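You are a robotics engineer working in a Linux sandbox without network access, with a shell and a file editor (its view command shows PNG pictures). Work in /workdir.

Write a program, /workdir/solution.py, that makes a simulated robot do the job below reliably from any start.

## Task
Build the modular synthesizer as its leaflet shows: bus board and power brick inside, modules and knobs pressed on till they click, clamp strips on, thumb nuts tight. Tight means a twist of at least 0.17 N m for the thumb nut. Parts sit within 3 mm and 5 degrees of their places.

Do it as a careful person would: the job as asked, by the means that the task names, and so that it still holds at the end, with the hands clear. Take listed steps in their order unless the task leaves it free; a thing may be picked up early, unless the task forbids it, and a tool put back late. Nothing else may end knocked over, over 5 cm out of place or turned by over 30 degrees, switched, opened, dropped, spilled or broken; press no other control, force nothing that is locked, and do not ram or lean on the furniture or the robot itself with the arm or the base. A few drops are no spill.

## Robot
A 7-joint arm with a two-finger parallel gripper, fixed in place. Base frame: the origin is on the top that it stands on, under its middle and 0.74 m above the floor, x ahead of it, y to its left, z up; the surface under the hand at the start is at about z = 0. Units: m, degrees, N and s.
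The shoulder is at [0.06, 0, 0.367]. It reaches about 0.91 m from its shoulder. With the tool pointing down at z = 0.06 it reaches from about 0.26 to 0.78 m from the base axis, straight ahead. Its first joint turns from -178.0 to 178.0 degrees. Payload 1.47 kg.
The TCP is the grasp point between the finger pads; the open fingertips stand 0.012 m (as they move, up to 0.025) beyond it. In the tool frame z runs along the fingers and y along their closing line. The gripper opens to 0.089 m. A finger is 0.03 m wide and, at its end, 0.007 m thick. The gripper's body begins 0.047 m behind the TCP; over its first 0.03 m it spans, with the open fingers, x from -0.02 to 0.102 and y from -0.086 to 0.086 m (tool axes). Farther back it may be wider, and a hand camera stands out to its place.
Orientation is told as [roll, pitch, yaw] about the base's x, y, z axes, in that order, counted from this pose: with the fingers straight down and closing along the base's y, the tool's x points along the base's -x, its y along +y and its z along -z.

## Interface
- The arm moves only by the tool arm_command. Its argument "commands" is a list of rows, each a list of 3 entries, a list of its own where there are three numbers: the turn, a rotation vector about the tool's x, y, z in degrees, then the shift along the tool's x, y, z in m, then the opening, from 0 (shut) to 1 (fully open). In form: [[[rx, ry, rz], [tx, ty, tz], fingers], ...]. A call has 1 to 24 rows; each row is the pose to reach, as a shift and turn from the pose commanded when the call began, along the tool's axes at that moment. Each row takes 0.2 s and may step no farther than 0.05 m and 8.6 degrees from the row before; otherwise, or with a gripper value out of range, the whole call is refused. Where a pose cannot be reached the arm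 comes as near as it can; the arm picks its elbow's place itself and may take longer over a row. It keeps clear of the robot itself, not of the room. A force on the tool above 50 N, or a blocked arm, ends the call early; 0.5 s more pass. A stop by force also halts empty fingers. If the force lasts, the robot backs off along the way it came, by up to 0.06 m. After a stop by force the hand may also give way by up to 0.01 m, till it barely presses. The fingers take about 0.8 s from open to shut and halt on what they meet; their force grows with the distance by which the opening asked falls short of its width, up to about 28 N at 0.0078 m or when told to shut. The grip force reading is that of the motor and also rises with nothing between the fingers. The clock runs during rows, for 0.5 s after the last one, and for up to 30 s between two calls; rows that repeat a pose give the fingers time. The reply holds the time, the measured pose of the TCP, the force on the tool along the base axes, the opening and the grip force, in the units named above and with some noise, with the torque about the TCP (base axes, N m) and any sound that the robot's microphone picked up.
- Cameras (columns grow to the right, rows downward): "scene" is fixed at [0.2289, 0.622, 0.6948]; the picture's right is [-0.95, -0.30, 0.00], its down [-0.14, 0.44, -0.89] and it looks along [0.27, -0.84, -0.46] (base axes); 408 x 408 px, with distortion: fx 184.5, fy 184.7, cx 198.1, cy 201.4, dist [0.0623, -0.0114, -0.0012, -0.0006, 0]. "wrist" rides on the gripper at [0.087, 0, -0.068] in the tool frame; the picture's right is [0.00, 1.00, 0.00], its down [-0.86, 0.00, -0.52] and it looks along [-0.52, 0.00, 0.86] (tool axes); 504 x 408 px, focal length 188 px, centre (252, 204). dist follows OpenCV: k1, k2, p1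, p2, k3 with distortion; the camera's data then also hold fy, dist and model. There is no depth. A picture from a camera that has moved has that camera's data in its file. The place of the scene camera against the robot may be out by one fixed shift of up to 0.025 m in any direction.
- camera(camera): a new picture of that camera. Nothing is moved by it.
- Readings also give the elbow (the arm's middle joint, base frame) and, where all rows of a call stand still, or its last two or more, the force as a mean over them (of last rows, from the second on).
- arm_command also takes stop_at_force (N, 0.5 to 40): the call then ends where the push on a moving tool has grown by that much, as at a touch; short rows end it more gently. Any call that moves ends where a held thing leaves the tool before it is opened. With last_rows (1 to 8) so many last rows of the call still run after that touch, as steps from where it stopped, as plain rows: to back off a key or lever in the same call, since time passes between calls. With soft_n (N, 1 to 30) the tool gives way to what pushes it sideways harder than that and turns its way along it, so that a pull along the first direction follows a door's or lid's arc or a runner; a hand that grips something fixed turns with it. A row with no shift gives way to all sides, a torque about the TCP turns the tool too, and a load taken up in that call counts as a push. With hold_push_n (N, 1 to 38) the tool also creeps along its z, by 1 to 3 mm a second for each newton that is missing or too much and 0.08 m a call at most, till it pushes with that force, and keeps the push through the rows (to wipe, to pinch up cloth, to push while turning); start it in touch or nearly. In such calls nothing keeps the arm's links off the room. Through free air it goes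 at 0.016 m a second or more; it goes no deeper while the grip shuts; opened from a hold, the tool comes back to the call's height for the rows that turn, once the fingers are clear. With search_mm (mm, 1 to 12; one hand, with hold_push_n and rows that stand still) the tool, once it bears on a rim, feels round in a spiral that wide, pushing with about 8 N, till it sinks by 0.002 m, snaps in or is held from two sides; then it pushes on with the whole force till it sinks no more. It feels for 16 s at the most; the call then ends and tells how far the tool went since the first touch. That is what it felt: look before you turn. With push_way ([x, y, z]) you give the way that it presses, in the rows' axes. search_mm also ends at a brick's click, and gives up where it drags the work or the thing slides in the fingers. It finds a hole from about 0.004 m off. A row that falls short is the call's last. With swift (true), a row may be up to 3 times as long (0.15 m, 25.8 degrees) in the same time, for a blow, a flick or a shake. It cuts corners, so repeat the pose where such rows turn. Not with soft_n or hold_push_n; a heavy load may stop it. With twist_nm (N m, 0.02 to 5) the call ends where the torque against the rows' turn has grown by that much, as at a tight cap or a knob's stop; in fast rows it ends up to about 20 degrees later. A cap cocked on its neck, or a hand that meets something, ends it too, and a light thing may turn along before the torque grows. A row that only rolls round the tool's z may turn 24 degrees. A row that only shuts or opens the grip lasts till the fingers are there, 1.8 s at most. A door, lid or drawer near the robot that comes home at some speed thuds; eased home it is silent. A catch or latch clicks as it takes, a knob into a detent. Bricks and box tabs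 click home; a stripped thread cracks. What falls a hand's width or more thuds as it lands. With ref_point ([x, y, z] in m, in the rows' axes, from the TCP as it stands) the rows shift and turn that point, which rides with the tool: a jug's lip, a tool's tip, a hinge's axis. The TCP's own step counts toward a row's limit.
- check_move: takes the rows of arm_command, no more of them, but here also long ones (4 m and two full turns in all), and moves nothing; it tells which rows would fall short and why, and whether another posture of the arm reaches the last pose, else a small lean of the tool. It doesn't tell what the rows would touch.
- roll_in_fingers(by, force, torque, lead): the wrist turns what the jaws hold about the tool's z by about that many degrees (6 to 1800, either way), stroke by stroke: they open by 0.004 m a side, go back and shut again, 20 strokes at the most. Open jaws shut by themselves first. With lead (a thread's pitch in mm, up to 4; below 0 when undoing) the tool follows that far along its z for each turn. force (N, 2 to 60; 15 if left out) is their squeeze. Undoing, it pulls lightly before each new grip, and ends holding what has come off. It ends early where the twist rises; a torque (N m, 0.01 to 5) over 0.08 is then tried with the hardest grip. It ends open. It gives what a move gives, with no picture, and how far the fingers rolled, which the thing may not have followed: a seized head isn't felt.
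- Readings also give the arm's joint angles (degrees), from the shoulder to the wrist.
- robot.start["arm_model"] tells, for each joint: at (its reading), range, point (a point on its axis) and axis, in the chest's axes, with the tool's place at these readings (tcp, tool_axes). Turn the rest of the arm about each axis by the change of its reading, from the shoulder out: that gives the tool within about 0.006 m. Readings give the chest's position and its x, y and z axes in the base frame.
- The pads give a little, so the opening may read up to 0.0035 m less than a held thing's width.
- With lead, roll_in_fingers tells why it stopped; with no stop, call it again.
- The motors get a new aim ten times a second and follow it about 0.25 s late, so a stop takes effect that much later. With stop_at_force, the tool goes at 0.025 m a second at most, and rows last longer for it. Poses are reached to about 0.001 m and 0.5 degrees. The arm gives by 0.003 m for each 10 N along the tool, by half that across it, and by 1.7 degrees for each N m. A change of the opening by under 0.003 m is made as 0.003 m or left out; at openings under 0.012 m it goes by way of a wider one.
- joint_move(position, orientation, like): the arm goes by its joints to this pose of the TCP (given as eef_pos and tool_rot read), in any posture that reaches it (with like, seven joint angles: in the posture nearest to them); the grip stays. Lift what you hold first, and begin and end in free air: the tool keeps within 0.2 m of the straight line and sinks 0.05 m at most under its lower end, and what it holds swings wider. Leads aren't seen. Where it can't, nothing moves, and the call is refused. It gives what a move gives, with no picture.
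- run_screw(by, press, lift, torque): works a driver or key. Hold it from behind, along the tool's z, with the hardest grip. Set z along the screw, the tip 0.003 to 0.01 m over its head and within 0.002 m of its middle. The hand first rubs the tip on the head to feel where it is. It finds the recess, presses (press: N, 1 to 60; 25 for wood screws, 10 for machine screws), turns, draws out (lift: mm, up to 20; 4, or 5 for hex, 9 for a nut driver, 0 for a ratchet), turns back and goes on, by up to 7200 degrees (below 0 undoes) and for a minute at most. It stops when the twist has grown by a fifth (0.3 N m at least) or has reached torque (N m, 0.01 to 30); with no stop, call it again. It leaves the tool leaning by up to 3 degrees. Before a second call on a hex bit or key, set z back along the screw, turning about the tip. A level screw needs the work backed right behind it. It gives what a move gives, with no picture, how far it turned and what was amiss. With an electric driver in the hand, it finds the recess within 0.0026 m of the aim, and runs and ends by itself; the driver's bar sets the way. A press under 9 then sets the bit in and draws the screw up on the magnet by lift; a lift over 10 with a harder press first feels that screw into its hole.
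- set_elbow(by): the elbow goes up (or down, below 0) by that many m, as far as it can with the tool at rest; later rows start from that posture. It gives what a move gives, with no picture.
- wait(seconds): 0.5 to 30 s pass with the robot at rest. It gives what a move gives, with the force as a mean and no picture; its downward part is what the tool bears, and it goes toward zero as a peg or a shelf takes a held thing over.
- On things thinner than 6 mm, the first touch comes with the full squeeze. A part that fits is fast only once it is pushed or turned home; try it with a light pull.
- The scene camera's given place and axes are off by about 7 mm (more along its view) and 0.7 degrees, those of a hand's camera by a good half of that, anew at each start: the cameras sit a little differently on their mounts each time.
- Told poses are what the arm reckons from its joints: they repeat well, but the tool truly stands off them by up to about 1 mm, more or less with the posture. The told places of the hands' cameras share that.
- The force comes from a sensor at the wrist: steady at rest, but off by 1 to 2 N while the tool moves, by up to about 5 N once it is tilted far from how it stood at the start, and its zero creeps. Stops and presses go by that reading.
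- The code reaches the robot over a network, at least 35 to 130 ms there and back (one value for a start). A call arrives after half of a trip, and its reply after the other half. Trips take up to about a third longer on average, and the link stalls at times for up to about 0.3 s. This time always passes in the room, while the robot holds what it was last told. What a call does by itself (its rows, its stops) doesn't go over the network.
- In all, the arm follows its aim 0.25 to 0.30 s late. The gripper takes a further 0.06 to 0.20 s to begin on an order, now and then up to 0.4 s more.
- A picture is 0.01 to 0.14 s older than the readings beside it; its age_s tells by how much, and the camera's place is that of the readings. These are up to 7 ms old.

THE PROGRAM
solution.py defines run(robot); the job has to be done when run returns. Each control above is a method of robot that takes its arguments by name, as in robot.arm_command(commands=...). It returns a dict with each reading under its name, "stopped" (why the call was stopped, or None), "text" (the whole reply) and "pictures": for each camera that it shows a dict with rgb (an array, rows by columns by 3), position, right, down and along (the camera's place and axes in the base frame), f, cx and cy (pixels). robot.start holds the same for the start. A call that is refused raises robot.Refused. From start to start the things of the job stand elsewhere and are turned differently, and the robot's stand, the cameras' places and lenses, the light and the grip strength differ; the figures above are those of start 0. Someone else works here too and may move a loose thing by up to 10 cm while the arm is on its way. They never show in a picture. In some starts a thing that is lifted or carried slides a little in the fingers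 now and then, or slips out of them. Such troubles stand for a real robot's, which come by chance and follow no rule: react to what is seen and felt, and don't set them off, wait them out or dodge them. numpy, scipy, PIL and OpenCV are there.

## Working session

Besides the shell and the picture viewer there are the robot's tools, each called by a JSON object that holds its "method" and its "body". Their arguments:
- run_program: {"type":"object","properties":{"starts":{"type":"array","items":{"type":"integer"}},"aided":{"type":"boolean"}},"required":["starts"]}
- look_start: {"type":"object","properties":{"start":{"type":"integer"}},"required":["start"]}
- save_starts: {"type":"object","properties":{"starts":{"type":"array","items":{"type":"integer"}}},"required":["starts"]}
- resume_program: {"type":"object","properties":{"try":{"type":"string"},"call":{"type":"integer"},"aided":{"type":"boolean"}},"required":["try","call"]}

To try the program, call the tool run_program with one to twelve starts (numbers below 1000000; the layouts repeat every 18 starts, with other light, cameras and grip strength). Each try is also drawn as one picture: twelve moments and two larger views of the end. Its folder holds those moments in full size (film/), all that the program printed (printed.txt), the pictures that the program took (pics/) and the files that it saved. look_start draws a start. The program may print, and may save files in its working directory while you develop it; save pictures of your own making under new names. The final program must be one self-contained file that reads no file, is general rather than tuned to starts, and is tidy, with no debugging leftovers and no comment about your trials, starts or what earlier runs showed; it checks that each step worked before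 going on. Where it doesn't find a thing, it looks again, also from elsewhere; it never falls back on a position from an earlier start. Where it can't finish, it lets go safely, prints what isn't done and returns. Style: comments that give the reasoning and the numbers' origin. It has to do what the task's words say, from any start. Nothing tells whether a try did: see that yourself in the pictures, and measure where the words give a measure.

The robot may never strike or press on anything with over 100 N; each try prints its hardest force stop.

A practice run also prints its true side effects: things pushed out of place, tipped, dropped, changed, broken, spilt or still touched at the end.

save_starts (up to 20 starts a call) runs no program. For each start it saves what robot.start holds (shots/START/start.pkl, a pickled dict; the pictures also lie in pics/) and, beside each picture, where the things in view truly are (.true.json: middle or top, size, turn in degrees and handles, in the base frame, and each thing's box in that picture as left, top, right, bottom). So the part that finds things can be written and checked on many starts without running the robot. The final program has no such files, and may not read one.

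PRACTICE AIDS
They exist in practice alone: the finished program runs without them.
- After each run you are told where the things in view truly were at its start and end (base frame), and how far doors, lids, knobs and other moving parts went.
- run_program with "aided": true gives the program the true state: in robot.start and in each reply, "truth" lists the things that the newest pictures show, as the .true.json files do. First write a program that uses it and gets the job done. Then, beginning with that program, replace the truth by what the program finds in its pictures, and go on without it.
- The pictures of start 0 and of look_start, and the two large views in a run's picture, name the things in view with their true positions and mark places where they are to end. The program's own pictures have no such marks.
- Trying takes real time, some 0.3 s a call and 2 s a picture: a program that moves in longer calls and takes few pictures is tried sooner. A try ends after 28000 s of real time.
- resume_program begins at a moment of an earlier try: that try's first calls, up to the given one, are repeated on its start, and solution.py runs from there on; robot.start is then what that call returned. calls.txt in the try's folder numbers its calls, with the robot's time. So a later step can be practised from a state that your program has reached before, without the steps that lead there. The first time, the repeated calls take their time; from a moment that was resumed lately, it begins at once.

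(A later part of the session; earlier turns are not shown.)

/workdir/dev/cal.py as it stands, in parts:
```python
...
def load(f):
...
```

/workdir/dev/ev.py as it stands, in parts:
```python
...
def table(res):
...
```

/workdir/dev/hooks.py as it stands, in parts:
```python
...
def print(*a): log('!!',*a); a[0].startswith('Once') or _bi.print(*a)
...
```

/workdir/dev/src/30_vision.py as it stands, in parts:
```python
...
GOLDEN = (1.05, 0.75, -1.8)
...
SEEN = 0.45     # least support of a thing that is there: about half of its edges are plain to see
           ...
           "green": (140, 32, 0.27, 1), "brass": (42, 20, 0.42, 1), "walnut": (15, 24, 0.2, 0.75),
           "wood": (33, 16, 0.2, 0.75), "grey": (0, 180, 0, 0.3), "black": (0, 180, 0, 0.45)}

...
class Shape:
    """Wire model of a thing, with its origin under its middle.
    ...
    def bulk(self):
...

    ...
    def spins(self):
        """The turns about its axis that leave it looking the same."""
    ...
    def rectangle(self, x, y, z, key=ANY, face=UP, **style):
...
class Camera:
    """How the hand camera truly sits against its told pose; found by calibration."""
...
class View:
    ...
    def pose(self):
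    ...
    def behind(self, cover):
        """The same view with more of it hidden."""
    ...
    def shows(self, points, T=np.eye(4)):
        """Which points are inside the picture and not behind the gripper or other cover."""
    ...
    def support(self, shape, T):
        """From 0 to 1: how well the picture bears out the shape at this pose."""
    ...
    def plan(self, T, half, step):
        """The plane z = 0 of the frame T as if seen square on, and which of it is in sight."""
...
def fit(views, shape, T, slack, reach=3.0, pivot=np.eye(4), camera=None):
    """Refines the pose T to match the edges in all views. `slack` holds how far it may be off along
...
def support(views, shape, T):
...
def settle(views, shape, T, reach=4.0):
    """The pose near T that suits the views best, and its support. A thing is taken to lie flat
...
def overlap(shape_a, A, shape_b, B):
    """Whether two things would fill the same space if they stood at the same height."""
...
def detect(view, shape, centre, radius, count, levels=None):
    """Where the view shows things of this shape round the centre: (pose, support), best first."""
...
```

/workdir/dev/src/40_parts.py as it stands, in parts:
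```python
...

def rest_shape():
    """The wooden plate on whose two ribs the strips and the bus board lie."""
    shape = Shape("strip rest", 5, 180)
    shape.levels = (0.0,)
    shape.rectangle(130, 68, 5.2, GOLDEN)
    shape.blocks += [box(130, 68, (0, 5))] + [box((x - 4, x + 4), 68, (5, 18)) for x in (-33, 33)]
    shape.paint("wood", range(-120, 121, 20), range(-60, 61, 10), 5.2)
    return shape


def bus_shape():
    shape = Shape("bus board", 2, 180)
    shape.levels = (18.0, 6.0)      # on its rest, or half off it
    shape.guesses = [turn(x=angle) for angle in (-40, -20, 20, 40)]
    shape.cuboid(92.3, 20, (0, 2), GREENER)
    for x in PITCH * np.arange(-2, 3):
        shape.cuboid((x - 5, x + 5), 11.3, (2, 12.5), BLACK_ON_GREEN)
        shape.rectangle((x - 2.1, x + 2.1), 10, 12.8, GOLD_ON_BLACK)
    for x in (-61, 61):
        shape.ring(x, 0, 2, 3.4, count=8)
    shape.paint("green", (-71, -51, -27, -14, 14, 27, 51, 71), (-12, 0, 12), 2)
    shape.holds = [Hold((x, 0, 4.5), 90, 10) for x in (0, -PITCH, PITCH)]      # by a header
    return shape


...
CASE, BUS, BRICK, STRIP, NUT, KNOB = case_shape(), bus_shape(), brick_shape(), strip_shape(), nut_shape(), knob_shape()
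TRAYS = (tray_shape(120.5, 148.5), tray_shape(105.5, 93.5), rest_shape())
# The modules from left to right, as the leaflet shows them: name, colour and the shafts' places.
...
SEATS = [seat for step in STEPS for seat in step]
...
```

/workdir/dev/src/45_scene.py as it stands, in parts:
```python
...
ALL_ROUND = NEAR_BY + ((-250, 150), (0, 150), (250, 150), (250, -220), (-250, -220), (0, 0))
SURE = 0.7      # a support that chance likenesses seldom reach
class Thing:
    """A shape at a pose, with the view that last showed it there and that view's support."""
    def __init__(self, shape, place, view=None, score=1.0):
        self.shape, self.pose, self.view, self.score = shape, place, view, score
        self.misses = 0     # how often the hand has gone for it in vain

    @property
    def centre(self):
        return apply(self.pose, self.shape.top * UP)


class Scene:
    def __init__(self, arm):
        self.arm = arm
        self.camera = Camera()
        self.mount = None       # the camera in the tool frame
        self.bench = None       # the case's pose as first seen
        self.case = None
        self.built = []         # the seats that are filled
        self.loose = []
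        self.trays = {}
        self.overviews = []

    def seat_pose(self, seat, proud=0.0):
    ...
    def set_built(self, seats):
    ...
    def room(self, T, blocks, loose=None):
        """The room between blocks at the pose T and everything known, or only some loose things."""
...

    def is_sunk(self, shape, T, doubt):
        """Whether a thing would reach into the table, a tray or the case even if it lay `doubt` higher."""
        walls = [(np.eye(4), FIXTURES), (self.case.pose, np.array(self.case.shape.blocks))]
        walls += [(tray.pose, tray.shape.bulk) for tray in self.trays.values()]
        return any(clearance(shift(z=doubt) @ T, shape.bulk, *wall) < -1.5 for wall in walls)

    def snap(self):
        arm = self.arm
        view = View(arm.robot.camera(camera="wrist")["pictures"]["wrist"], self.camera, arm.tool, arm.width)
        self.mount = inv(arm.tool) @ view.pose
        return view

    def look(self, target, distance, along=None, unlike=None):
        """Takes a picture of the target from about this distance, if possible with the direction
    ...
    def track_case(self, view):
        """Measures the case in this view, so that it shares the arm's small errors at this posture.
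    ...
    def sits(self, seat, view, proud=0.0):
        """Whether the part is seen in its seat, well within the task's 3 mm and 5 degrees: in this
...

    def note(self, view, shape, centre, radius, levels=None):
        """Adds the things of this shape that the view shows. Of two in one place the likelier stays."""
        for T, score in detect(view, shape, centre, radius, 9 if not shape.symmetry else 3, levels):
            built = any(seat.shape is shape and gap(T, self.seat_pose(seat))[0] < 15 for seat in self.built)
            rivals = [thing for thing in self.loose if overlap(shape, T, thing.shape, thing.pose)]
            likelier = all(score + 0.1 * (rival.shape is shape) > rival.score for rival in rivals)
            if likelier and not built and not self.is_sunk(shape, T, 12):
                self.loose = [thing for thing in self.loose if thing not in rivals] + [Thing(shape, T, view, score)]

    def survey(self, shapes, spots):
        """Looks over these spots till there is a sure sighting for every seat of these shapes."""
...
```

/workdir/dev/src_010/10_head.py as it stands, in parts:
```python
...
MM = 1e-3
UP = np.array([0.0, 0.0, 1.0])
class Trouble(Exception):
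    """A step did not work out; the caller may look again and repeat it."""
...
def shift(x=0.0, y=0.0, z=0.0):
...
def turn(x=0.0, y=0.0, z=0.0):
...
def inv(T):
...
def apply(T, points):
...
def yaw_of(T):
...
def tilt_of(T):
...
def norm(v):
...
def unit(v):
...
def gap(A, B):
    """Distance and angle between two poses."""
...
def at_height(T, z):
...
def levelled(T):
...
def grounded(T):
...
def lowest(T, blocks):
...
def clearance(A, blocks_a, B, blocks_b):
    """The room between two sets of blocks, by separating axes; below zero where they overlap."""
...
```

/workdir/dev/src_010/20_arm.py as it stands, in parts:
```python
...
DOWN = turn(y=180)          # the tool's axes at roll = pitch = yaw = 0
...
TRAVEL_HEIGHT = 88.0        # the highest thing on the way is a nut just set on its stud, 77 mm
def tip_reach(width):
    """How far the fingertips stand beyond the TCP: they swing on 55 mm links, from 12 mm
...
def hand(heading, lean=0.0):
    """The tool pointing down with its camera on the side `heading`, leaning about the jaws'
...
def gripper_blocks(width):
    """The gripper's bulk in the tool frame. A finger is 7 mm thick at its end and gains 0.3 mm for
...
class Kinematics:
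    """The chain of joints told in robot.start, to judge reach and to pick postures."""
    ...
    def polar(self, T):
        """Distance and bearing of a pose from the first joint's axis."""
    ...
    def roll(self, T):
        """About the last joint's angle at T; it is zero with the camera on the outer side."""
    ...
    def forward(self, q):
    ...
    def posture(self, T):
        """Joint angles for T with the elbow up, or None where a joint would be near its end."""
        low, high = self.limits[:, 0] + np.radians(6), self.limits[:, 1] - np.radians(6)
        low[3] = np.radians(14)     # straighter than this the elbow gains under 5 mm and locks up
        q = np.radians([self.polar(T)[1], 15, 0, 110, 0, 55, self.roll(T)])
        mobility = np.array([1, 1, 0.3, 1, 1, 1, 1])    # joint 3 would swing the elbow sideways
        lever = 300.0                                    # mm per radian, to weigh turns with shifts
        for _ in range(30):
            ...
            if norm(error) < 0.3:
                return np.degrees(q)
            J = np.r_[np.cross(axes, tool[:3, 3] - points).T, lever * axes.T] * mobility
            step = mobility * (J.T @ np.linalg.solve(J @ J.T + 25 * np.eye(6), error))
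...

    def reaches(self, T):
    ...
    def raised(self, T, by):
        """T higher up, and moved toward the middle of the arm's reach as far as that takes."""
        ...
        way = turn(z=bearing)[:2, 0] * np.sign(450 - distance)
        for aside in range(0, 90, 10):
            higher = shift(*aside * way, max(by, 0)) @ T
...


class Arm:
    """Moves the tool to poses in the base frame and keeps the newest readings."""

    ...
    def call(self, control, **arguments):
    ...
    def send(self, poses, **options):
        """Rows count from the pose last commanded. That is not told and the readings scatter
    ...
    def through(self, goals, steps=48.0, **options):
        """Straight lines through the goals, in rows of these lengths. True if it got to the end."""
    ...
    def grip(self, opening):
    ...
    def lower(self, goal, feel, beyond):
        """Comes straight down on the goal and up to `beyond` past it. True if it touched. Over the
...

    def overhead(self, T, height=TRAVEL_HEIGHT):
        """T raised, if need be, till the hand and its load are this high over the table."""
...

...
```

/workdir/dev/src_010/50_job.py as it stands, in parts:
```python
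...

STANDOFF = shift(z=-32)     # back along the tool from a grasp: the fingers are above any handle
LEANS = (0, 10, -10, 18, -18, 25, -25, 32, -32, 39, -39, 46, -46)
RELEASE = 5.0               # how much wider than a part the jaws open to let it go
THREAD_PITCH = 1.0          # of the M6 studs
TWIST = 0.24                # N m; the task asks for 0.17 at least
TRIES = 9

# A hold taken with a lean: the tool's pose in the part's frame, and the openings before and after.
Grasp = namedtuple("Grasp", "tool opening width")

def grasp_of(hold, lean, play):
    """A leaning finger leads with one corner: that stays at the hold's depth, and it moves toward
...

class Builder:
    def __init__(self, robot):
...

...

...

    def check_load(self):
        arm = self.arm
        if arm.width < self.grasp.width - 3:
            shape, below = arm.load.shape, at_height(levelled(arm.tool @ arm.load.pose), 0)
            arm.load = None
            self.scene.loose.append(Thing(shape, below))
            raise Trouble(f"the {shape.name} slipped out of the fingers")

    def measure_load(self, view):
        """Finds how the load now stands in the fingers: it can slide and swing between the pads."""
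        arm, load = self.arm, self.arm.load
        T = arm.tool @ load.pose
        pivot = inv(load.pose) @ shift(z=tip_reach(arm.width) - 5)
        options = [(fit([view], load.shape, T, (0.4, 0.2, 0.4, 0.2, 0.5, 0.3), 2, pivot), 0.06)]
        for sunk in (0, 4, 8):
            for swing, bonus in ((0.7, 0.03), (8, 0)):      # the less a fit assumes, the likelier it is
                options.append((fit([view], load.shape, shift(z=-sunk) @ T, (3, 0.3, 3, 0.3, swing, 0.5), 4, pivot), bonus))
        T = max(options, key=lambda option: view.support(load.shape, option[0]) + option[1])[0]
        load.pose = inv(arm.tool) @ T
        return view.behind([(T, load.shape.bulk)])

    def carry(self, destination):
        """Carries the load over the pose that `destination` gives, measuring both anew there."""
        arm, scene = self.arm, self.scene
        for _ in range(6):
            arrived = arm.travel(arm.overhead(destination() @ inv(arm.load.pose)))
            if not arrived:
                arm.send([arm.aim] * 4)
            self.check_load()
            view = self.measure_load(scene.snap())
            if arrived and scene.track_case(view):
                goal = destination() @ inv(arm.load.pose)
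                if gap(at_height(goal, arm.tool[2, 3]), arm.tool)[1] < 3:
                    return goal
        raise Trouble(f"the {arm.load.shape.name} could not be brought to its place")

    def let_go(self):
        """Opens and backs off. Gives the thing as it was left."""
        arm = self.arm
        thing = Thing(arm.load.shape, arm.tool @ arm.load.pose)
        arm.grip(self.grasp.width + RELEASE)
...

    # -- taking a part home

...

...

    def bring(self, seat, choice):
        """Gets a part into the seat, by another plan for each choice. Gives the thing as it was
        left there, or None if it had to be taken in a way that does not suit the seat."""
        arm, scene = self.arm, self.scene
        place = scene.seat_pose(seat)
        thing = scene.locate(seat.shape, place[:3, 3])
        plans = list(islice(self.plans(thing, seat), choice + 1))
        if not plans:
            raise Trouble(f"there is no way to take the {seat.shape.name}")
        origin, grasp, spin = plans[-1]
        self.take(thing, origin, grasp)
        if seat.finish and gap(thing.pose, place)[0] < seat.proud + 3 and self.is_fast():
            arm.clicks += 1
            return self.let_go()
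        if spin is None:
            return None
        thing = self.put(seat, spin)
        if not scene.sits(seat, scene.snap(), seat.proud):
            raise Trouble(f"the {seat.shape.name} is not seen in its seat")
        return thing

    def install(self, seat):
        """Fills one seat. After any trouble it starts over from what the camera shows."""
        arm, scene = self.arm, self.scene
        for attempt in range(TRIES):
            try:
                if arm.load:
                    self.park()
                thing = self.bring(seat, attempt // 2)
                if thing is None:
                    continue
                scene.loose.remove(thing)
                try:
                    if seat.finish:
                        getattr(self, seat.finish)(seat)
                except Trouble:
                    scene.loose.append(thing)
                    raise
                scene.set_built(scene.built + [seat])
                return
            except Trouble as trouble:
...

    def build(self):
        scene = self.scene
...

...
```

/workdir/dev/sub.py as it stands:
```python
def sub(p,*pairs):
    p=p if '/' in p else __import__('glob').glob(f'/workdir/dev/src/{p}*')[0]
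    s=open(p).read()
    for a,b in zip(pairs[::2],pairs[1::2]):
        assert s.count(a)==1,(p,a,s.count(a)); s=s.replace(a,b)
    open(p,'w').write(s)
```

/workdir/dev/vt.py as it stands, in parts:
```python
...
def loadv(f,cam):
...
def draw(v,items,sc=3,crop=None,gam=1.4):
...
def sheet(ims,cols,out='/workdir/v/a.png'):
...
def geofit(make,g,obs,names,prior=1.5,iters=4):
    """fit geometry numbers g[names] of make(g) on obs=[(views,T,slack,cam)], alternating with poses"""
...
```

```bash
cd /workdir && cat > /tmp/r.py <<'EOF'
exec(open('/workdir/dev/vt.py').read())
def things(v):
    t=v.truth or []; return t['things'] if isinstance(t,dict) else t
ims=[]; obs=[]
for run in sorted(glob.glob('runs/010_*')):
    cam=Camera(); fs=sorted(glob.glob(run+'/v*survey.pkl')); v=loadv(fs[1],cam); cam.error=v.extra['error']
    t=None
    for g in sorted(glob.glob(run+'/v*'))[:12]:
        for x in things(loadv(g,cam)):
            if 'rest' in x['name']: t=x
    if t is None: print(run,'none',[x['name'] for x in things(v)]); continue
    T0=shift(*np.array(t['centre'][:2])*1000)@turn(z=t['yaw'])
    f=detect(v,TRAYS[2],apply(v.extra['case'],(0,-220,10)),110,1)
    print(run[-2:],t['size'],[(round(float(s),2),(inv(T0)@T)[:3,3].round(1)) for T,s in f])
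    if len(ims)<3: ims.append(draw(v,[(TRAYS[2],T0)],3,(640,480)))
    for g in sorted(glob.glob(run+'/v*'))[7:70]:
        w=loadv(g,cam)
        if w.extra['built'] and len(w.extra['built'])>=9 and w.shows(TRAYS[2].samples[:,0],T0).mean()>0.6: obs.append(([w],T0,(1,1,.5,.01,.01,1),None))
def make(g):
    s=Shape('r',5,180); s.rectangle(g['x'],g['y'],g['z'],GOLDEN)
    for k in(-1,1): s.rectangle((k*g['a'],k*g['b']),g['c'],18)
    return s
if obs: print(len(obs),geofit(make,dict(x=130,y=68,z=5,a=29,b=37,c=68),obs[:40],list('xyzabc'),3))
sheet(ims,3)
EOF
time python3 /tmp/r.py
```

```text
runs/010_start18 none ['synthesizer case', 'bus board', 'power brick', 'clamp strip', 'clamp strip', 'red oscillator module', 'blue filter module', 'yellow envelope module', 'white mixer module', 'green delay module', 'thumb nut', 'thumb nut', 'thumb nut', 'thumb nut', 'encoder knob', 'encoder knob']
19 [0.26, 0.136, 0.018] [(0.55, array([ -0.7, -10.2,   0.6]))]
runs/010_start20 none ['synthesizer case', 'bus board', 'power brick', 'clamp strip', 'clamp strip', 'red oscillator module', 'blue filter module', 'yellow envelope module', 'white mixer module', 'green delay module', 'thumb nut', 'thumb nut', 'thumb nut', 'thumb nut', 'encoder knob', 'encoder knob']
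runs/010_start21 none ['synthesizer case', 'bus board', 'power brick', 'clamp strip', 'clamp strip', 'red oscillator module', 'blue filter module', 'yellow envelope module', 'white mixer module', 'green delay module', 'thumb nut', 'thumb nut', 'thumb nut', 'thumb nut', 'encoder knob', 'encoder knob']
runs/010_start22 none ['synthesizer case', 'bus board', 'power brick', 'clamp strip', 'clamp strip', 'red oscillator module', 'blue filter module', 'yellow envelope module', 'white mixer module', 'green delay module', 'thumb nut', 'thumb nut', 'thumb nut', 'thumb nut', 'encoder knob', 'encoder knob']
runs/010_start23 none ['synthesizer case', 'bus board', 'power brick', 'clamp strip', 'clamp strip', 'red oscillator module', 'blue filter module', 'yellow envelope module', 'white mixer module', 'green delay module', 'thumb nut', 'thumb nut', 'thumb nut', 'thumb nut', 'encoder knob', 'encoder knob']
runs/010_start26 none ['synthesizer case', 'bus board', 'power brick', 'clamp strip', 'clamp strip', 'red oscillator module', 'blue filter module', 'yellow envelope module', 'white mixer module', 'green delay module', 'thumb nut', 'thumb nut', 'thumb nut', 'thumb nut', 'encoder knob', 'encoder knob']
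28 [0.26, 0.136, 0.018] [(0.61, array([-0.6, -9.3,  0.9]))]
30 [0.26, 0.136, 0.018] [(0.59, array([  0.4, -10.5,   1.4]))]
runs/010_start32 none ['synthesizer case', 'bus board', 'power brick', 'clamp strip', 'clamp strip', 'red oscillator module', 'blue filter module', 'yellow envelope module', 'white mixer module', 'green delay module', 'thumb nut', 'thumb nut', 'thumb nut', 'thumb nut', 'encoder knob', 'encoder knob']
3 {'x': 129.55, 'y': 70.3, 'z': 6.16, 'a': 33.89, 'b': 35.3, 'c': 66.94}
real	0m3.735s
user	0m3.551s
sys	0m0.176s
```

View /workdir/v/a.png

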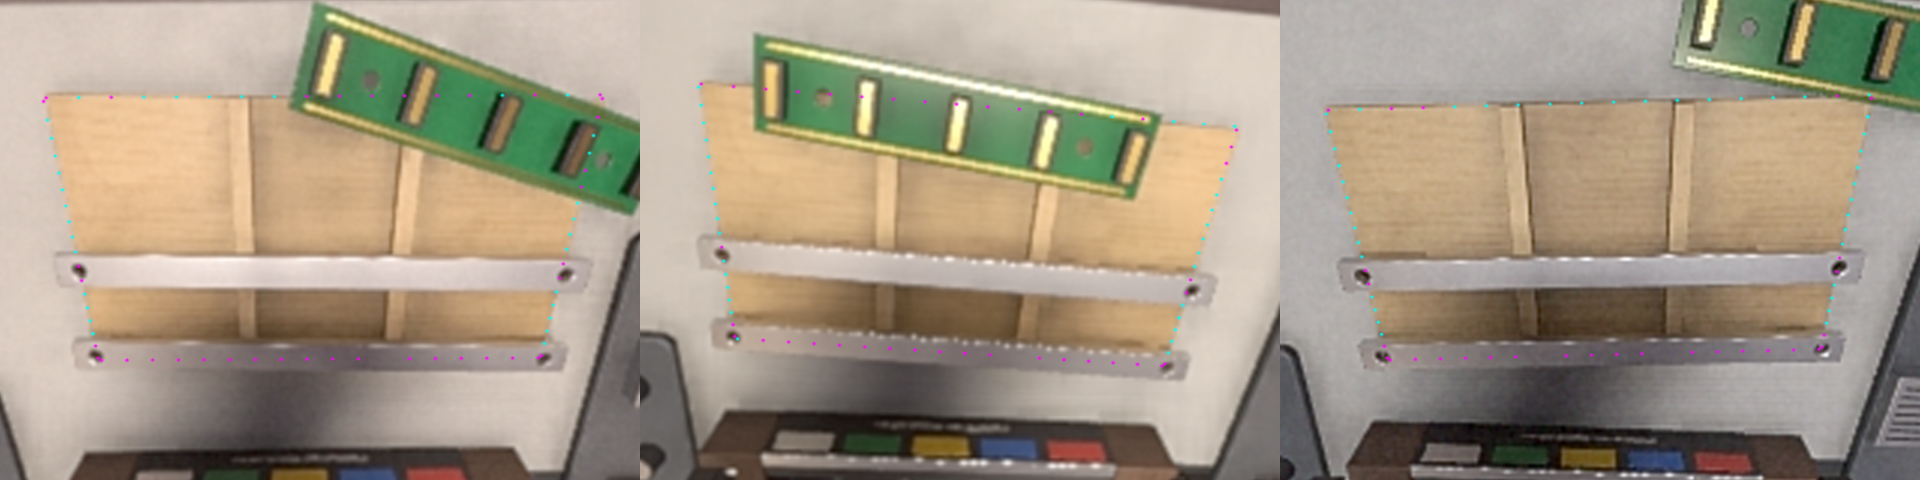

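```bash
cd /workdir && grep -ah 'out of reach' runs/010_start2[13]/log.txt | sed 's/  */ /g' | cut -c1-260 | head -4; grep -ah 'left the tool' runs/010*/log.txt | sed 's/  */ /g' | cut -c1-260 | head -3; grep -ah 'search' runs/010*/log.txt | sed 's/  */ /g; s/.*\] stopped/stopped/' | cut -c1-200 | sed 's/[0-9.]\+/N/g' | sort | uniq -c | sort -rn | head; python3 - <<'EOF'
exec(open('/workdir/dev/vt.py').read())
d=pickle.load(open('shots/0/start.pkl','rb')); k=Kinematics(d); print(apply(inv(k.tool),k.points))
for s in (0,4,12):
    print(s,[(t['name'],round(t['centre'][2]*1000-t['size'][2]*500,1)) for t in json.load(open(f'/workdir/shots/{s}/pics/000_scene.true.json'))['things']])
EOF
```

```text
 974.7 !! Once more: a pose is out of reach.
 974.7 !! Once more: a pose is out of reach.
 974.7 !! Once more: a pose is out of reach.
 974.7 !! Once more: a pose is out of reach.
1175.0 #411 arm_4 [115.2 55.7 126.7 y-149.8 T10.9] F [1.3, -1.2, -0.5] w 0.0 [-28 -5 9 169 13 5 -16] stopped in row 4: the held thing left the tool
1206.8 #427 arm_10 [120.9 58.3 119.0 y180.0 T10.0] F [1.0, -1.4, -1.0] w 0.0 [-38 3 15 154 6 33 17] stopped in row 10: the held thing left the tool
1259.3 #454 arm_5 [122.4 59.4 120.1 y-134.8 T18.0] F [1.6, -0.8, -0.8] w 0.0 [ 6 -2 -16 164 90 3 -99] stopped in row 4: the held thing left the tool
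      3 N #N arm_N hold_p=N search=N [-N N N y-N TN] F [-N, -N, N] w N [ -N N -N N N N -N] the tool went since the first touch: [-N, N, -N]
      1 N #N arm_N hold_p=N search=N [N N N y-N TN] F [N, N, N] w N [-N N -N N N N -N] the tool went since the first touch: [N, N, -N]
      1 N #N arm_N hold_p=N search=N [N N N y-N TN] F [-N, -N, -N] w N [-N N N N N N -N] the tool went since the first touch: [N, -N, -N] | stopped in row N:
      1 N #N arm_N hold_p=N search=N [-N N N yN TN] F [N, N, N] w N [-N N -N N N N N] the tool went since the first touch: [N, N, -N]
      1 N #N arm_N hold_p=N search=N [-N N N yN TN] F [N, -N, N] w N [-N N -N N N N N] the tool went since the first touch: [N, N, -N]
      1 N #N arm_N hold_p=N search=N [-N N N y-N TN] F [N, N, N] w N [-N N -N N N N -N] the tool went since the first touch: [N, N, -N]
      1 N #N arm_N hold_p=N search=N [-N N N y-N TN] F [N, N, N] w N [-N N -N N N N -N] the tool went since the first touch: [-N, N, -N] | stopped in row N
      1 N #N arm_N hold_p=N search=N [-N N N y-N TN] F [N, N, N] w N [-N N -N N N N -N] the tool went since the first touch: [-N, N, -N]
      1 N #N arm_N hold_p=N search=N [-N N N y-N TN] F [N, -N, N] w N [ -N N -N N N N -N] the tool went since the first touch: [N, N, -N]
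      1 N #N arm_N hold_p=N search=N [-N N N y-N TN] F [N, -N, -N] w N [-N N N N N N -N] the tool went since the first touch: [N, N, -N] | stopped in row N:
[[ 390.17  283.65 -102.09]
 [ 390.17  283.65 -102.09]
 [ 354.66  277.06 -392.91]
 [ 313.01  245.73 -387.13]
 [  59.09   47.72 -246.82]
 [  59.09   47.72 -246.82]
 [  -0.06   -0.03 -149.8 ]]
0 [('synthesizer case', 0.0), ('bus board', 9.5), ('power brick', 4.0), ('clamp strip', 18.0), ('clamp strip', 18.0), ('red oscillator module', 4.0), ('blue filter module', 4.0), ('yellow envelope module', 4.0), ('white mixer module', 4.0), ('green delay module', 4.0), ('thumb nut', 4.0), ('thumb nut', 4.0), ('thumb nut', 4.0), ('thumb nut', 4.0), ('encoder knob', 4.5), ('encoder knob', 4.5)]
4 [('synthesizer case', 0.0), ('bus board', 10.5), ('power brick', 4.0), ('clamp strip', 18.0), ('clamp strip', 18.0), ('red oscillator module', 4.0), ('blue filter module', 4.0), ('yellow envelope module', 0.0), ('white mixer module', 4.0), ('green delay module', 4.0), ('thumb nut', 4.0), ('thumb nut', 4.0), ('encoder knob', 4.5), ('encoder knob', 4.5), ('encoder knob', 4.5), ('strip rest', 0.0)]
12 [('synthesizer case', 0.0), ('bus board', 3.5), ('power brick', 4.0), ('clamp strip', 18.0), ('clamp strip', 18.0), ('red oscillator module', 4.0), ('blue filter module', 4.0), ('yellow envelope module', 0.0), ('white mixer module', 4.0), ('green delay module', 4.0), ('thumb nut', 4.0), ('thumb nut', 4.0), ('thumb nut', 4.0), ('thumb nut', 4.0), ('encoder knob', 4.5), ('encoder knob', 4.5)]
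```

```bash
cd /workdir && grep -ah 'approached as far' runs/010*/log.txt | sed 's/  */ /g' | cut -c1-330 | head -4; grep -ah 'search' runs/010*/log.txt | sed 's/  */ /g; s/.*first touch//' | cut -c1-220 | head -14; grep -ah -A1 'search' runs/010*/log.txt | head -0
```

```text
 397.6 #198 arm_13 [296.4 21.3 81.9 y105.7 T10.0] F [0.4, -0.7, 0.1] w 34.5 [ 82 -3 -106 182 -63 -8 158] out of reach, approached as far as the arm can: row 12 (row 12: joint 4 at its end (1 is at the shoulder); short by 0.018 m and 0.0 degrees)
1310.0 #369 arm_24 [296.0 -73.1 112.3 y-134.7 T9.8] F [0.4, -0.2, -0.4] w 30.0 [-94 18 100 168 -75 19 78] out of reach, approached as far as the arm can: row 24 (row 24: the arm would meet the robot's body; short by 0.034 m and 0.0 degrees)
 328.3 #172 arm_10 [215.8 25.8 65.4 y-0.0 T9.9] F [0.2, 0.0, 0.3] w 34.3 [ -76 5 18 170 -118 8 -31] out of reach, approached as far as the arm can: row 2 (row 2: the arm would meet the robot's body; short by 0.012 m and 0.0 degrees)
 337.6 #175 arm_8 [276.7 -14.3 118.3 y164.6 T12.9] F [0.3, 0.1, 0.2] w 34.3 [ 47 94 -88 156 -99 -94 176] out of reach, approached as far as the arm can: row 4 (row 4: joint 6, 7 at its end (1 is at the shoulder); short by 0.004 m and 4.0 degrees)
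: [-0.0027, 0.0039, -0.0049] | stopped in row 4: it sank and bears again, or is held from two sides
: [-0.003, 0.0027, -0.0042] | stopped in row 4: it sank and bears again, or is held from two sides
: [-0.0015, 0.0011, -0.0044] | stopped in row 4: it sank and bears again, or is held from two sides
: [-0.0015, 0.0021, -0.0042] | stopped in row 4: it sank and bears again, or is held from two sides
: [-0.0023, 0.0025, -0.0044] | stopped in row 4: it sank and bears again, or is held from two sides
: [0.0021, 0.0029, -0.0085] | stopped in row 4: it sank and bears again, or is held from two sides
: [-0.0017, 0.003, -0.0046] | stopped in row 4: it sank and bears again, or is held from two sides
: [-0.0017, 0.0017, -0.0041]
: [-0.0031, -0.0001, -0.0048] | stopped in row 4: it sank and bears again, or is held from two sides
: [-0.0012, -0.0024, -0.0085] | stopped in row 4: it sank and bears again, or is held from two sides
: [-0.0021, 0.0025, -0.0045] | stopped in row 4: it sank and bears again, or is held from two sides
: [-0.0028, 0.0037, -0.0044] | stopped in row 4: it sank and bears again, or is held from two sides
: [0.0, 0.0027, -0.0047] | stopped in row 4: it sank and bears again, or is held from two sides
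: [0.0003, 0.0045, -0.0045] | stopped in row 4: it sank and bears again, or is held from two sides
```

```bash
cd /workdir && python3 - <<'EOF'
exec(open('dev/sub.py').read())
import re
def cut(p,a,b,new=''):
    p=__import__('glob').glob(f'/workdir/dev/src/{p}*')[0]; s=open(p).read(); i=s.index(a); j=s.index(b,i) if b else len(s); open(p,'w').write(s[:i]+new+s[j:])
open('dev/sub.py','a').write('''def cut(p,a,b,new=''):
    p=__import__('glob').glob(f'/workdir/dev/src/{p}*')[0]; s=open(p).read(); i=s.index(a); j=s.index(b,i) if b else len(s); open(p,'w').write(s[:i]+new+s[j:])
''')
cut('40','def rest_shape','def bus_shape')
sub('40',', rest_shape())',')')
sub('30','''           "wood": (33, 16, 0.2, 0.75), "grey"''','''           "grey"''')

sub('20','''"""Joint angles for T with the elbow up, or None where a joint would be near its end."""''',
 '''"""Joint angles for T with the elbow up. None where a joint would be near its end, or the
        wrist, which is some 80 mm thick, below the travel height."""''',
 '''                return np.degrees(q)
''','''                return np.degrees(q) if points[5, 2] > TRAVEL_HEIGHT + 40 else None
''')
cut('20','        for aside in range(0, 90, 10):','class Arm','''        options = [shift(*aside * way, by) @ T for aside in range(0, 90, 10)]
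        return next(filter(self.reaches, options), options[0])


''')
cut('20','    def overhead(self',None,'''    def headroom(self, T):
        """How high over the table the hand and its load are at the pose T."""
        low = lowest(T, gripper_blocks(self.opening))
        return min(low, lowest(T @ self.load.pose, self.load.shape.bulk)) if self.load else low

    def overhead(self, T, height=TRAVEL_HEIGHT):
        """T raised, if need be, till the hand and its load are this high over the table."""
        missing = height - self.headroom(T)
        return self.kin.raised(T, missing) if missing > 1 else T

    def glide(self, goal):
        """Up, across and down to the goal. The way across follows a blend of the two postures,
        so the wrist turns the way round that it can go. True if it got there."""
        start, end = self.overhead(self.aim), self.overhead(goal)
        first, last = self.kin.posture(start), self.kin.posture(end)
        if last is None:
            raise Trouble("a pose is out of reach")
        first = self.joints if first is None else first
        count = int(max(gap(start, end)[0] / 38, np.abs(last - first).max() / 15)) + 1
        way = [start] if gap(start, self.aim)[0] > 1 else []
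        for s in np.arange(1, count) / count:
            T = self.kin.forward(np.radians(first + s * (last - first)))[0]
            way.append(at_height(T, start[2, 3] + s * (end[2, 3] - start[2, 3])))
        return self.through(way + [end, goal, goal])

    def swing(self, goal):
        """Goes by the joints into the elbow-up posture at the goal, high above the table."""
        posture = self.kin.posture(goal)
        if posture is None:
            raise Trouble("a pose is out of reach")
        angles = Rotation.from_matrix((goal @ DOWN)[:3, :3]).as_euler("xyz", degrees=True)
        self.call("joint_move", position=(goal[:3, 3] * MM).tolist(), orientation=angles.tolist(),
                  like=posture.tolist())

    def hop(self, goal):
        """Swings over the goal. On such a way the tool may sink by 50 mm, and a long load dips."""
        height = TRAVEL_HEIGHT + 50 + (self.load.shape.radius / 3 if self.load else 0)
        self.through([self.overhead(self.aim, height)])
        if not self.stopped and self.headroom(self.tool) > height - 25:
            with suppress(Trouble):
                self.swing(self.overhead(goal, height))

    def travel(self, goal):
        """Goes to the goal over all things on the bench. True if it got there. Left to itself the
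        elbow drifts sideways, down toward the bench or into a joint's end; a hop sets that right."""
        upright = self.kin.posture(self.aim)
        drifted = upright is None or np.abs(upright - self.joints)[[0, 2, 4]].max() > 40
        self.stopped = False
        for by_joints in (drifted and gap(self.aim, goal)[0] > 100, True):
            if by_joints:
                self.hop(goal)
            if not self.stopped and self.glide(goal):
                return True
            if self.stopped:
                break
        return False
''')

# ---- scene
sub('45','''        self.trays = {}
''','''        self.upset = set()      # the parts of which one may have fallen over
        self.trays = {}
''')
cut('45','    def is_sunk','    def snap','''    def floor_under(self, point):
        """The height of the table, a tray's floor or the case at this point."""
        tops = [0.0]
        for thing in [self.case, *self.trays.values()]:
            place = apply(inv(thing.pose), point)[:2]
            tops += [high[2] for low, high in thing.shape.blocks if (low[:2] < place).all() and (place < high[:2]).all()]
        return max(tops)

    def is_possible(self, shape, T, view, doubt):
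        """Whether a loose thing can be at T, if its height is in doubt by so much. It cannot be
        inside something else, nor a small one float, nor can it be in line with its built like."""
        underside = apply(T, np.array(list(product((-0.6, 0, 0.6), (-0.6, 0, 0.6), (0,)))) * shape.bulk.max((0, 1)))
        rise = min(spot[2] - self.floor_under(spot) for spot in underside)
        eye = view.pose[:3, 3]
        sight = unit(apply(T, shape.top * UP) - eye)
        built = [self.seat_pose(seat, seat.shape.top)[:3, 3] for seat in self.built if seat.shape is shape.part]
        return (-doubt < rise < (doubt + 15 if shape.barrels else 80)
                and all(norm(np.cross(place - eye, sight)) > 9 for place in built))

''')
cut('45','    def note(self',None,'''    def lies(self, part):
        return part.lies if part in self.upset else [part]

    def lose(self, shape, place):
        """Notes that a part has got out of hand near this place, and may lie there in any way."""
        self.upset.add(shape.part)
        self.loose.append(Thing(shape.part, place))

    def note(self, view, part, centre, radius, levels=None):
        """Adds the parts of this kind that the view shows. Of two in one place the likelier stays."""
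        for shape in self.lies(part):
            for T, score in detect(view, shape, centre, radius, 3 if part.symmetry else 9, levels):
                thing = Thing(shape, T, view, score)
                rivals = [other for other in self.loose if overlap(shape, T, other.shape, other.pose)]
                likelier = all(thing.credit + 0.1 * (rival.shape.part is part and rival.view is not view) > rival.credit
                               for rival in rivals)
                if likelier and self.is_possible(shape, T, view, 12):
                    self.loose = [other for other in self.loose if other not in rivals] + [thing]

    def survey(self, parts, spots):
        """Looks over these spots till there is a sure sighting for every seat of these parts."""
        def missing(part):
            sure = [thing for thing in self.loose if thing.shape.part is part and thing.score > SURE]
            return sum(seat.shape is part and seat not in self.built for seat in SEATS) > len(sure)

        for x, y in spots:
            wanted = [part for part in parts if missing(part)]
            if not wanted:
                break
            centre = apply(self.bench, (x, y, 10))
            view = self.look(centre, 300, yaw_of(self.bench) + (90 if abs(x) > 280 else 0))
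            self.overviews.append(view)
            for shape in TRAYS:
                for T, score in detect(view, shape, centre, 110, 1):
                    if score > SURE:
                        self.trays[shape] = Thing(shape, grounded(T), view, score)
            for part in wanted:
                self.note(view, part, centre, 180, None if x or y else (9.0, 50.0))
        # Weak sightings are kept only where nothing better was found.
        self.loose = [thing for thing in self.loose if thing.score > SURE or missing(thing.shape.part)]

    def rested(self, shape, T, view):
        """T brought down on the floor under it, if it is about there, and fitted to this view. The
        arm's errors of 1 mm make the height from two views doubtful by three times as much."""
        floor = self.floor_under(T[:3, 3])
        if tilt_of(T) > 1 or abs(T[2, 3] - floor) > (5 if shape.barrels and floor < 5 else 2.5):
            return T
        ray = view.pose[:3, 3] - apply(T, shape.top * UP)
        T = shift(*(floor - T[2, 3]) * ray / ray[2]) @ levelled(T)
        return fit([view], shape, T, (3, 3, 0.01, 0.01, 0.01, 2 if shape.symmetry else 0.01), 2)

    def confirm(self, thing, view):
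        """Whether this view and the one before show the thing at one place, which then is its pose."""
        if thing.view is None:
            return False
        # One picture tells the direction of a small thing far better than its distance.
        ray = thing.view.pose[:3, 3] - thing.centre
        options = []
        for shape in self.lies(thing.shape.part):
            start = thing.pose if shape is thing.shape else levelled(thing.pose)
            for rise in (0, 8, -8, 16, -16, 26):
                T, score = settle([thing.view, view], shape, shift(*rise * ray / ray[2]) @ start, 5)
                if score > SEEN and self.is_possible(shape, T, view, 5):
                    options.append(Thing(shape, T, view, score))
                    if score > SURE:
                        break
        if options:
            best = max(options, key=lambda option: option.credit)
            thing.shape, thing.view, thing.score = best.shape, view, best.score
            thing.pose = self.rested(best.shape, best.pose, view)
        return bool(options)

    def locate(self, part, near):
        """A loose part of this kind that two pictures have just shown. One that was lost is looked
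        for first, as it may be in the way; then comes the nearest of the likely."""
        surveys = 0
        for _ in range(14):
            known = [thing for thing in self.loose if thing.shape.part is part]
            if not known:
                if surveys == 2:
                    break
                surveys += 1
                self.survey([part], ALL_ROUND)
                self.upset.add(part)
                continue
            thing = min(known, key=lambda thing: (thing.view is not None, thing.misses,
                                                  norm(thing.centre - near) + 150 * (thing.score < SURE)))
            thing.misses += 1
            along = yaw_of(thing.pose) + 90 * (np.abs(part.bulk[..., 1]).max() == part.radius)
            fresh = thing.view and norm(thing.view.pose[:3, 3] - thing.centre) < 250
            view = self.look(thing.centre, max(150 if thing.view else 200, 1.4 * part.radius),
                             along if part.radius > 30 else None, thing.view if fresh else None)
            if self.confirm(thing, view):
                return thing
            self.loose.remove(thing)
            over_case = norm((self.case.pose - thing.pose)[:2, 3]) < 300
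            self.note(view, part, thing.centre, 160, part.levels + (28.0, 50.0) * int(over_case))
        raise Trouble(f"no {part.name} is to be found")

    def is_bare(self, T, shape):
        """Whether nothing known lies near a thing at T, and the nearest survey picture shows a
        plain, light top there, against which any part stands out."""
        margin = np.array([[-25, -25, 1], [25, 25, 0]])
        if self.room(T, np.array([shape.bulk.min((0, 1)), shape.bulk.max((0, 1))])[None] + margin) < 0.5:
            return False
        view = min(reversed(self.overviews), key=lambda view: norm((view.pose - T)[:2, 3]) // 50)
        image, seen, _ = view.plan(T, shape.bulk[:, 1, :2].max(0) + 25, 3.0)
        fine, coarse = (cv2.GaussianBlur(image, (0, 0), sigma) for sigma in (1, 3))
        return seen.all() and image.mean() > 90 and (norm(fine - coarse) / (norm(coarse) + 25)).max() < 0.08
''')
sub('45','''        return apply(self.pose, self.shape.top * UP)

''','''        return apply(self.pose, self.shape.top * UP)

    @property
    def credit(self):
        """Its support, less a little for a fallen lie, which is the rarer case."""
        return self.score - 0.03 * (self.shape is not self.shape.part)

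''')
EOF
```

```text
(no output)
```

```bash
cd /workdir && python3 - <<'EOF'
exec(open('dev/sub.py').read())
sub('45','''        self.misses = 0     # how often the hand has gone for it in vain
''','''        self.lies = [shape]     # the lies that later pictures may show it in
        self.misses = 0         # how often the hand has gone for it in vain
''','''        for shape in self.lies(thing.shape.part):
''','''        for shape in thing.lies:
''','''            thing = min(known, key=lambda thing: (thing.view is not None, thing.misses,
                                                  norm(thing.centre - near) + 150 * (thing.score < SURE)))
''','''            thing = min(known, key=lambda thing: (norm((thing.centre - near)[:2]) > 20, thing.view is not None,
                                                  thing.misses, norm(thing.centre - near) + 150 * (thing.score < SURE)))
''','''One that was lost is looked
        for first, as it may be in the way; then comes the nearest of the likely."""''','''One that is at the seat
        or was lost comes first, as it may be in the way; then the nearest of the likely."""''',
'''            self.note(view, part, thing.centre, 160, part.levels + (28.0, 50.0) * int(over_case))
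''','''            self.note(view, part, thing.centre, 160, part.levels + (28.0, 50.0) * int(over_case))
            for other in self.loose:
                if other.view is view and norm(other.centre - thing.centre) < 15:
                    other.misses = thing.misses
''')
cut('45','    def lies(self, part)','    def survey','''    def lose(self, thing):
        """Notes that a thing is only about where it was thought to be, and may have fallen over."""
        thing.view = None
        self.upset.add(thing.shape.part)
        if thing not in self.loose:
            self.loose.append(thing)

    def note(self, view, part, centre, radius, levels=None):
        """Adds the parts of this kind that the view shows. Of two in one place the likelier stays,
        and a part that was seen upright and has not been touched since is still upright."""
        lies = part.lies if part in self.upset else [part]
        for shape in lies:
            for T, score in detect(view, shape, centre, radius, 3 if part.symmetry else 9, levels):
                thing = Thing(shape, T, view, score)
                rivals = [other for other in self.loose if overlap(shape, T, other.shape, other.pose)]
                thing.lies = [part] if any(rival.lies == [part] for rival in rivals) else lies
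                likelier = all(thing.credit + 0.1 * (rival.shape.part is part and rival.view is not view) > rival.credit
                               for rival in rivals)
                if likelier and shape in thing.lies and self.is_possible(shape, T, view, 12):
                    self.loose = [other for other in self.loose if other not in rivals] + [thing]

''')

cut('50','STANDOFF = ','# A hold taken','''STANDOFF = shift(z=-32)     # back along the tool from a grasp: the fingers are above any handle
LEANS = (0, 10, -10, 18, -18, 25, -25, 32, -32, 39, -39, 46, -46)
STEEP_LEANS = (50, 55, 45, 60, -30, -25, 0)     # for a fallen part; beyond -32 the camera meets the table
RELEASE = 5.0               # how much wider than a part the jaws open to let it go
THREAD_PITCH = 1.0          # of the M6 studs
TWIST = 0.24                # N m; the task asks for 0.17 at least
TRIES = 14                  # a part that lies on its head needs three even if all goes well

''')
cut('50','class Builder','    def check_load','''def set_down(shape, tool, opening):
    """The pose in which a held thing is left on a table at the origin: a fallen one is turned a
    step toward upright, and it or a finger just touches. `tool` is told in the thing's frame."""
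    T = np.eye(4) if shape.righting is None else shape.righting
    T = shift(*-apply(T, shape.height / 2 * UP)) @ T
    return shift(z=-min(lowest(T, shape.bulk), lowest(T @ tool, gripper_blocks(opening)))) @ T


class Builder:
    def __init__(self, robot):
        self.arm = Arm(robot)
        self.scene = Scene(self.arm)
        self.grasp = None       # the grasp on the arm's load

    # -- planning

    def best_of(self, places, tool, opening, least, others=None):
        """Of the places for a part, the one where the hand at `tool` on it has the most room and
        the easiest wrist; None if it has less room than `least` or no reach at each of them."""
        arm, options = self.arm, []
        for place in places:
            T = place @ tool
            room = self.scene.room(T, gripper_blocks(opening), others)
            if room > least and tilt_of(T @ DOWN) < 62:
                options.append((abs(arm.kin.roll(T)) / 45 - min(room, 5), place))
        for _, place in sorted(options, key=lambda option: option[0]):
            if arm.kin.reaches(place @ tool) and arm.kin.reaches(place @ tool @ STANDOFF):
                return place
        return None

    def grasps(self, shape, place, others):
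        """Ways to take a thing at this place, best first: its pose as taken, the grasp, and the
        room that is asked for the hand. A fallen one must also be fit to be set down, turned."""
        leans = LEANS if shape.righting is None else STEEP_LEANS
        for (least, play), lean, hold in product(((1.5, 10), (0.3, 6)), leans, shape.holds):
            grasp = grasp_of(hold, lean, play)
            if shape.symmetry and clearance(grasp.tool, gripper_blocks(grasp.opening), np.eye(4), shape.bulk) < 0:
                continue
            left = set_down(shape, grasp.tool, hold.width + RELEASE)
            if lowest(left, shape.bulk) < 8 and tilt_of(left @ grasp.tool @ DOWN) < 62:
                origin = self.best_of([place @ spin for spin in shape.spins()], grasp.tool, grasp.opening, least, others)
                if origin is not None:
                    yield origin, grasp, least

    def plans(self, thing, seat):
        """Ways to move the thing, best first: its pose as taken, the grasp, and the turn with
        which it goes into the seat. That is None where it has to be set down and taken anew."""
        shape, target = thing.shape, self.scene.seat_pose(seat)
        places = [target @ spin for spin in shape.spins() if shape is seat.shape]
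        others = [other for other in self.scene.loose if other is not thing]
        makeshifts = []
        for origin, grasp, least in self.grasps(shape, thing.pose, others):
            place = self.best_of(places, grasp.tool, grasp.width + RELEASE, least, others)
            if place is None:
                makeshifts.append((origin, grasp, None))
            else:
                yield origin, grasp, inv(target) @ place
        yield from makeshifts

    # -- taking and carrying

    def take(self, thing, origin, grasp):
        arm, scene, shape = self.arm, self.scene, thing.shape
        thing.pose = origin
        arm.opening = grasp.opening
        if not arm.travel(origin @ grasp.tool @ STANDOFF):
            raise Trouble(f"the hand did not get over the {shape.name}")
        found = scene.confirm(thing, scene.snap()) and thing.shape is shape
        if not found or gap(thing.pose, origin)[0] > 8 or gap(thing.pose, origin)[1] > 12:
            raise Trouble(f"the {shape.name} is not where it was")
        goal = thing.pose @ grasp.tool
        arm.through([goal @ STANDOFF, goal @ shift(z=-18), goal, goal], (48, 48, 3, 3), stop_at_force=4)
        if gap(arm.tool, goal)[0] < 2.5:
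            if arm.stopped:     # closing lengthens the fingers by up to 2 mm
                arm.through([arm.aim @ shift(z=-2)])
            arm.grip(0)
        if abs(arm.width - grasp.width) > 2.5:
            arm.grip(grasp.opening)
            arm.through([arm.aim @ STANDOFF])
            scene.lose(thing)
            raise Trouble(f"the fingers did not get hold of the {shape.name}")
        # The jaws centre and square the part; how it stands between them is what was seen.
        seen = inv(arm.tool) @ thing.pose @ grasp.tool
        scene.loose.remove(thing)
        self.grasp, arm.load = grasp, Thing(shape, shift(seen[0, 3], 0, seen[2, 3]) @ inv(grasp.tool))
        arm.clicks = 0

    def is_fast(self):
        """Tries the load with a light pull: the arm gives by 3 mm at 10 N, and no part weighs 3 N."""
        arm = self.arm
        arm.through([shift(z=3) @ arm.aim] * 3)
        fast = arm.force[2] < -4.5
        arm.through([shift(z=-3) @ arm.aim])
        return fast

''')
cut('50','    def check_load','    # -- taking a part home','''    def check_load(self):
        arm, load = self.arm, self.arm.load
        if arm.width < self.grasp.width - 3:
            arm.load = None
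            below = levelled(arm.tool @ load.pose)
            self.scene.lose(Thing(load.shape.part, at_height(below, self.scene.floor_under(below[:3, 3]))))
            raise Trouble(f"the {load.shape.name} slipped out of the fingers")

    def measure_load(self, view):
        """Finds how the load now stands in the fingers. One picture does not tell a shift along the
        line of sight, so the load is taken to have slid straight down, and a long one to have swung."""
        arm, load = self.arm, self.arm.load
        T = arm.tool @ load.pose
        pivot = levelled(inv(load.pose) @ shift(z=tip_reach(arm.width) - 5) @ DOWN)
        options = [(fit([view], load.shape, T, (0.5, 0.2, 0.3, 0.2, 0.5, 0.3), 2, pivot), 0.06)]
        for sunk in (0, 4, 8):
            for swing, bonus in ((0.7, 0.03), (8, 0))[:2 if load.shape.symmetry else 1]:
                slack = (2 if load.shape.symmetry else 0.5, 0.3, 3, 0.3, swing, 0.5)
                options.append((fit([view], load.shape, shift(z=-sunk) @ T, slack, 4, pivot), bonus))
        # The less a fit assumes, the likelier it is.
        T = max(options, key=lambda option: view.support(load.shape, option[0]) + option[1])[0]
        load.pose = inv(arm.tool) @ T
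        return view.behind([(T, load.shape.bulk)])

    def carry(self, place):
        """Carries the load over this place. True if it got there."""
        arm = self.arm
        arrived = arm.travel(arm.overhead(place @ inv(arm.load.pose)))
        if not arrived:     # empty jaws need a moment to shut
            arm.send([arm.aim] * 4)
        self.check_load()
        return arrived

    def aim_at(self, seat, spin):
        """Carries the load over the seat and measures both there. Gives the tool's pose for the seat."""
        arm, scene = self.arm, self.scene
        for _ in range(6):
            if self.carry(scene.seat_pose(seat, seat.proud) @ spin) and scene.track_case(self.measure_load(scene.snap())):
                goal = scene.seat_pose(seat, seat.proud) @ spin @ inv(arm.load.pose)
                if gap(goal, arm.tool)[1] < 3:
                    return goal
        raise Trouble(f"the {seat.shape.name} could not be brought over its seat")

    def let_go(self):
        """Opens and backs off. Gives the thing as it was left."""
        arm = self.arm
        thing = Thing(arm.load.shape, arm.tool @ arm.load.pose)
        arm.grip(self.grasp.width + RELEASE)
        arm.load = None
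        arm.through([arm.aim @ STANDOFF] * 2)
        return thing

    def put(self, seat, spin):
        """Sets the load into the seat. It is in if it comes to rest well down its guides. A nut or
        knob that stops early bears on the end of its stud or shaft, and is felt onto it."""
        arm = self.arm
        for attempt in range(4):
            goal = self.aim_at(seat, spin)
            touched = arm.lower(goal, seat.guided + 9, 6)
            if touched and (attempt or not seat.shape.symmetry) and 1.5 < arm.tool[2, 3] - goal[2, 3] < seat.guided + 4:
                arm.send([arm.aim] * 4, hold_push_n=8, search_mm=4, push_way=(-UP @ arm.aim[:3, :3]).tolist())
            self.check_load()
            if touched and arm.tool[2, 3] - goal[2, 3] < min(seat.guided / 2, 4):
                self.let_go()
                return
        raise Trouble(f"the {seat.shape.name} does not go into its seat")

    def bare_places(self):
        """Poses for the load on bare spots round the case where it can also be taken up again."""
        arm, scene, shape = self.arm, self.scene, self.arm.load.shape
        tool, opening = inv(arm.load.pose), self.grasp.width + RELEASE
        after = shape.part.lies[max(shape.part.lies.index(shape) - 1, 0)]
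        left = shift(z=0.5) @ set_down(shape, tool, opening)
        spots = [grounded(scene.bench @ shift(x, y)) for x in range(-260, 301, 40) for y in range(-240, 241, 40)]
        # The hand leans most freely in the middle of the arm's reach.
        for spot in sorted(spots, key=lambda T: abs(arm.kin.polar(T)[0] - 470) + gap(T, arm.tool)[0] / 4):
            turned = [spot @ turn(z=yaw) for yaw in range(0, 360, 90 if shape.radius > 30 else 45)]
            places = [T @ left for T in turned if scene.is_bare(T, after) and any(self.grasps(after, T, None))]
            place = self.best_of(places, tool, opening, 0)
            if place is not None:
                yield place

    def park(self):
        """Sets the load down where it can be taken anew. An early touch shows that a spot is taken."""
        arm = self.arm
        for place in islice(self.bare_places(), 4):
            goal = place @ inv(arm.load.pose)
            if self.carry(place):
                arm.lower(goal, 15, 5)
                self.check_load()
                if arm.tool[2, 3] < goal[2, 3] + 7:
                    thing = self.let_go()
                    self.scene.lose(Thing(thing.shape.part, grounded(thing.pose)))
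                    return
        raise Trouble("there is no free spot")

''')
cut('50','    def bring(self','    def build(self','''    def bring(self, seat, choice):
        """Gets a part into the seat, by another plan for each choice. False if it had to be taken
        in a way that does not suit the seat."""
        arm, scene = self.arm, self.scene
        place = scene.seat_pose(seat)
        thing = scene.locate(seat.shape, place[:3, 3])
        plans = list(islice(self.plans(thing, seat), choice + 1))
        if not plans:
            raise Trouble(f"there is no way to take the {seat.shape.name}")
        origin, grasp, spin = plans[-1]
        self.take(thing, origin, grasp)
        if seat.finish and scene.floor_under(thing.centre) > 5 and self.is_fast():
            self.let_go()
            if gap(thing.pose, place)[0] > seat.proud + 5:
                scene.loose.append(thing)
                raise Trouble(f"the {seat.shape.name} that was taken is fast in another seat")
            arm.clicks += 1
        elif spin is None:
            self.park()
            return False
        else:
            self.put(seat, spin)
        return True

    def finish(self, seat):
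        """Checks the part that was left in the seat, and takes it home."""
        scene = self.scene
        try:
            if not scene.sits(seat, scene.snap(), seat.proud):
                raise Trouble(f"the {seat.shape.name} is not seen in its seat")
            if seat.finish:
                getattr(self, seat.finish)(seat)
        except Trouble:
            scene.lose(Thing(seat.shape, scene.seat_pose(seat, seat.proud)))
            raise
        scene.set_built(scene.built + [seat])

    def install(self, seat):
        """Fills one seat. After any trouble it starts over from what the camera shows."""
        troubles = 0
        for _ in range(TRIES):
            try:
                if self.arm.load:
                    self.park()
                if self.bring(seat, troubles // 2):
                    self.finish(seat)
                    return
            except Trouble as trouble:
                troubles += 1
                print(f"Once more: {trouble}.")
        raise Trouble(f"the {seat.shape.name} could not be fitted")

    def review(self, seats):
        """Looks the case over, and counts as loose again what is no longer in its seat."""
        scene = self.scene
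        view = scene.look(scene.case.centre, 190, yaw_of(scene.case.pose))
        for seat in seats:
            if seat in scene.built and not scene.sits(seat, view):
                scene.set_built([other for other in scene.built if other is not seat])
                scene.lose(Thing(seat.shape, scene.seat_pose(seat)))

''')
EOF
grep -n "def sits" -A16 dev/src/45_scene.py | head -30
```

```text
169:    def sits(self, seat, view, proud=0.0):
170-        """Whether the part is seen in its seat, well within the task's 3 mm and 5 degrees: in this
171-        view, or else from one of two other sides."""
172-        shape = seat.shape
173-        for again in range(3):
174-            if again:
175-                view = self.look(self.seat_pose(seat, shape.top)[:3, 3], max(150, 1.4 * shape.radius), unlike=view)
176-            hidden = [(self.seat_pose(seat, proud), shape.bulk)] * (seat not in self.built)
177-            if self.track_case(view.behind(hidden)):
178-                place = self.seat_pose(seat, proud)
179-                T = fit([view], shape, place, (3, 3, 0.7, 0.5, 0.5, 3 if shape.symmetry else 0.01), 3)
180-                distance, angle = gap(T, place)
181-                if view.support(shape, T) > SEEN and distance < 2.5 and angle < 3:
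182-                    return True
183-        return False
184-
185-    # -- the loose things
```

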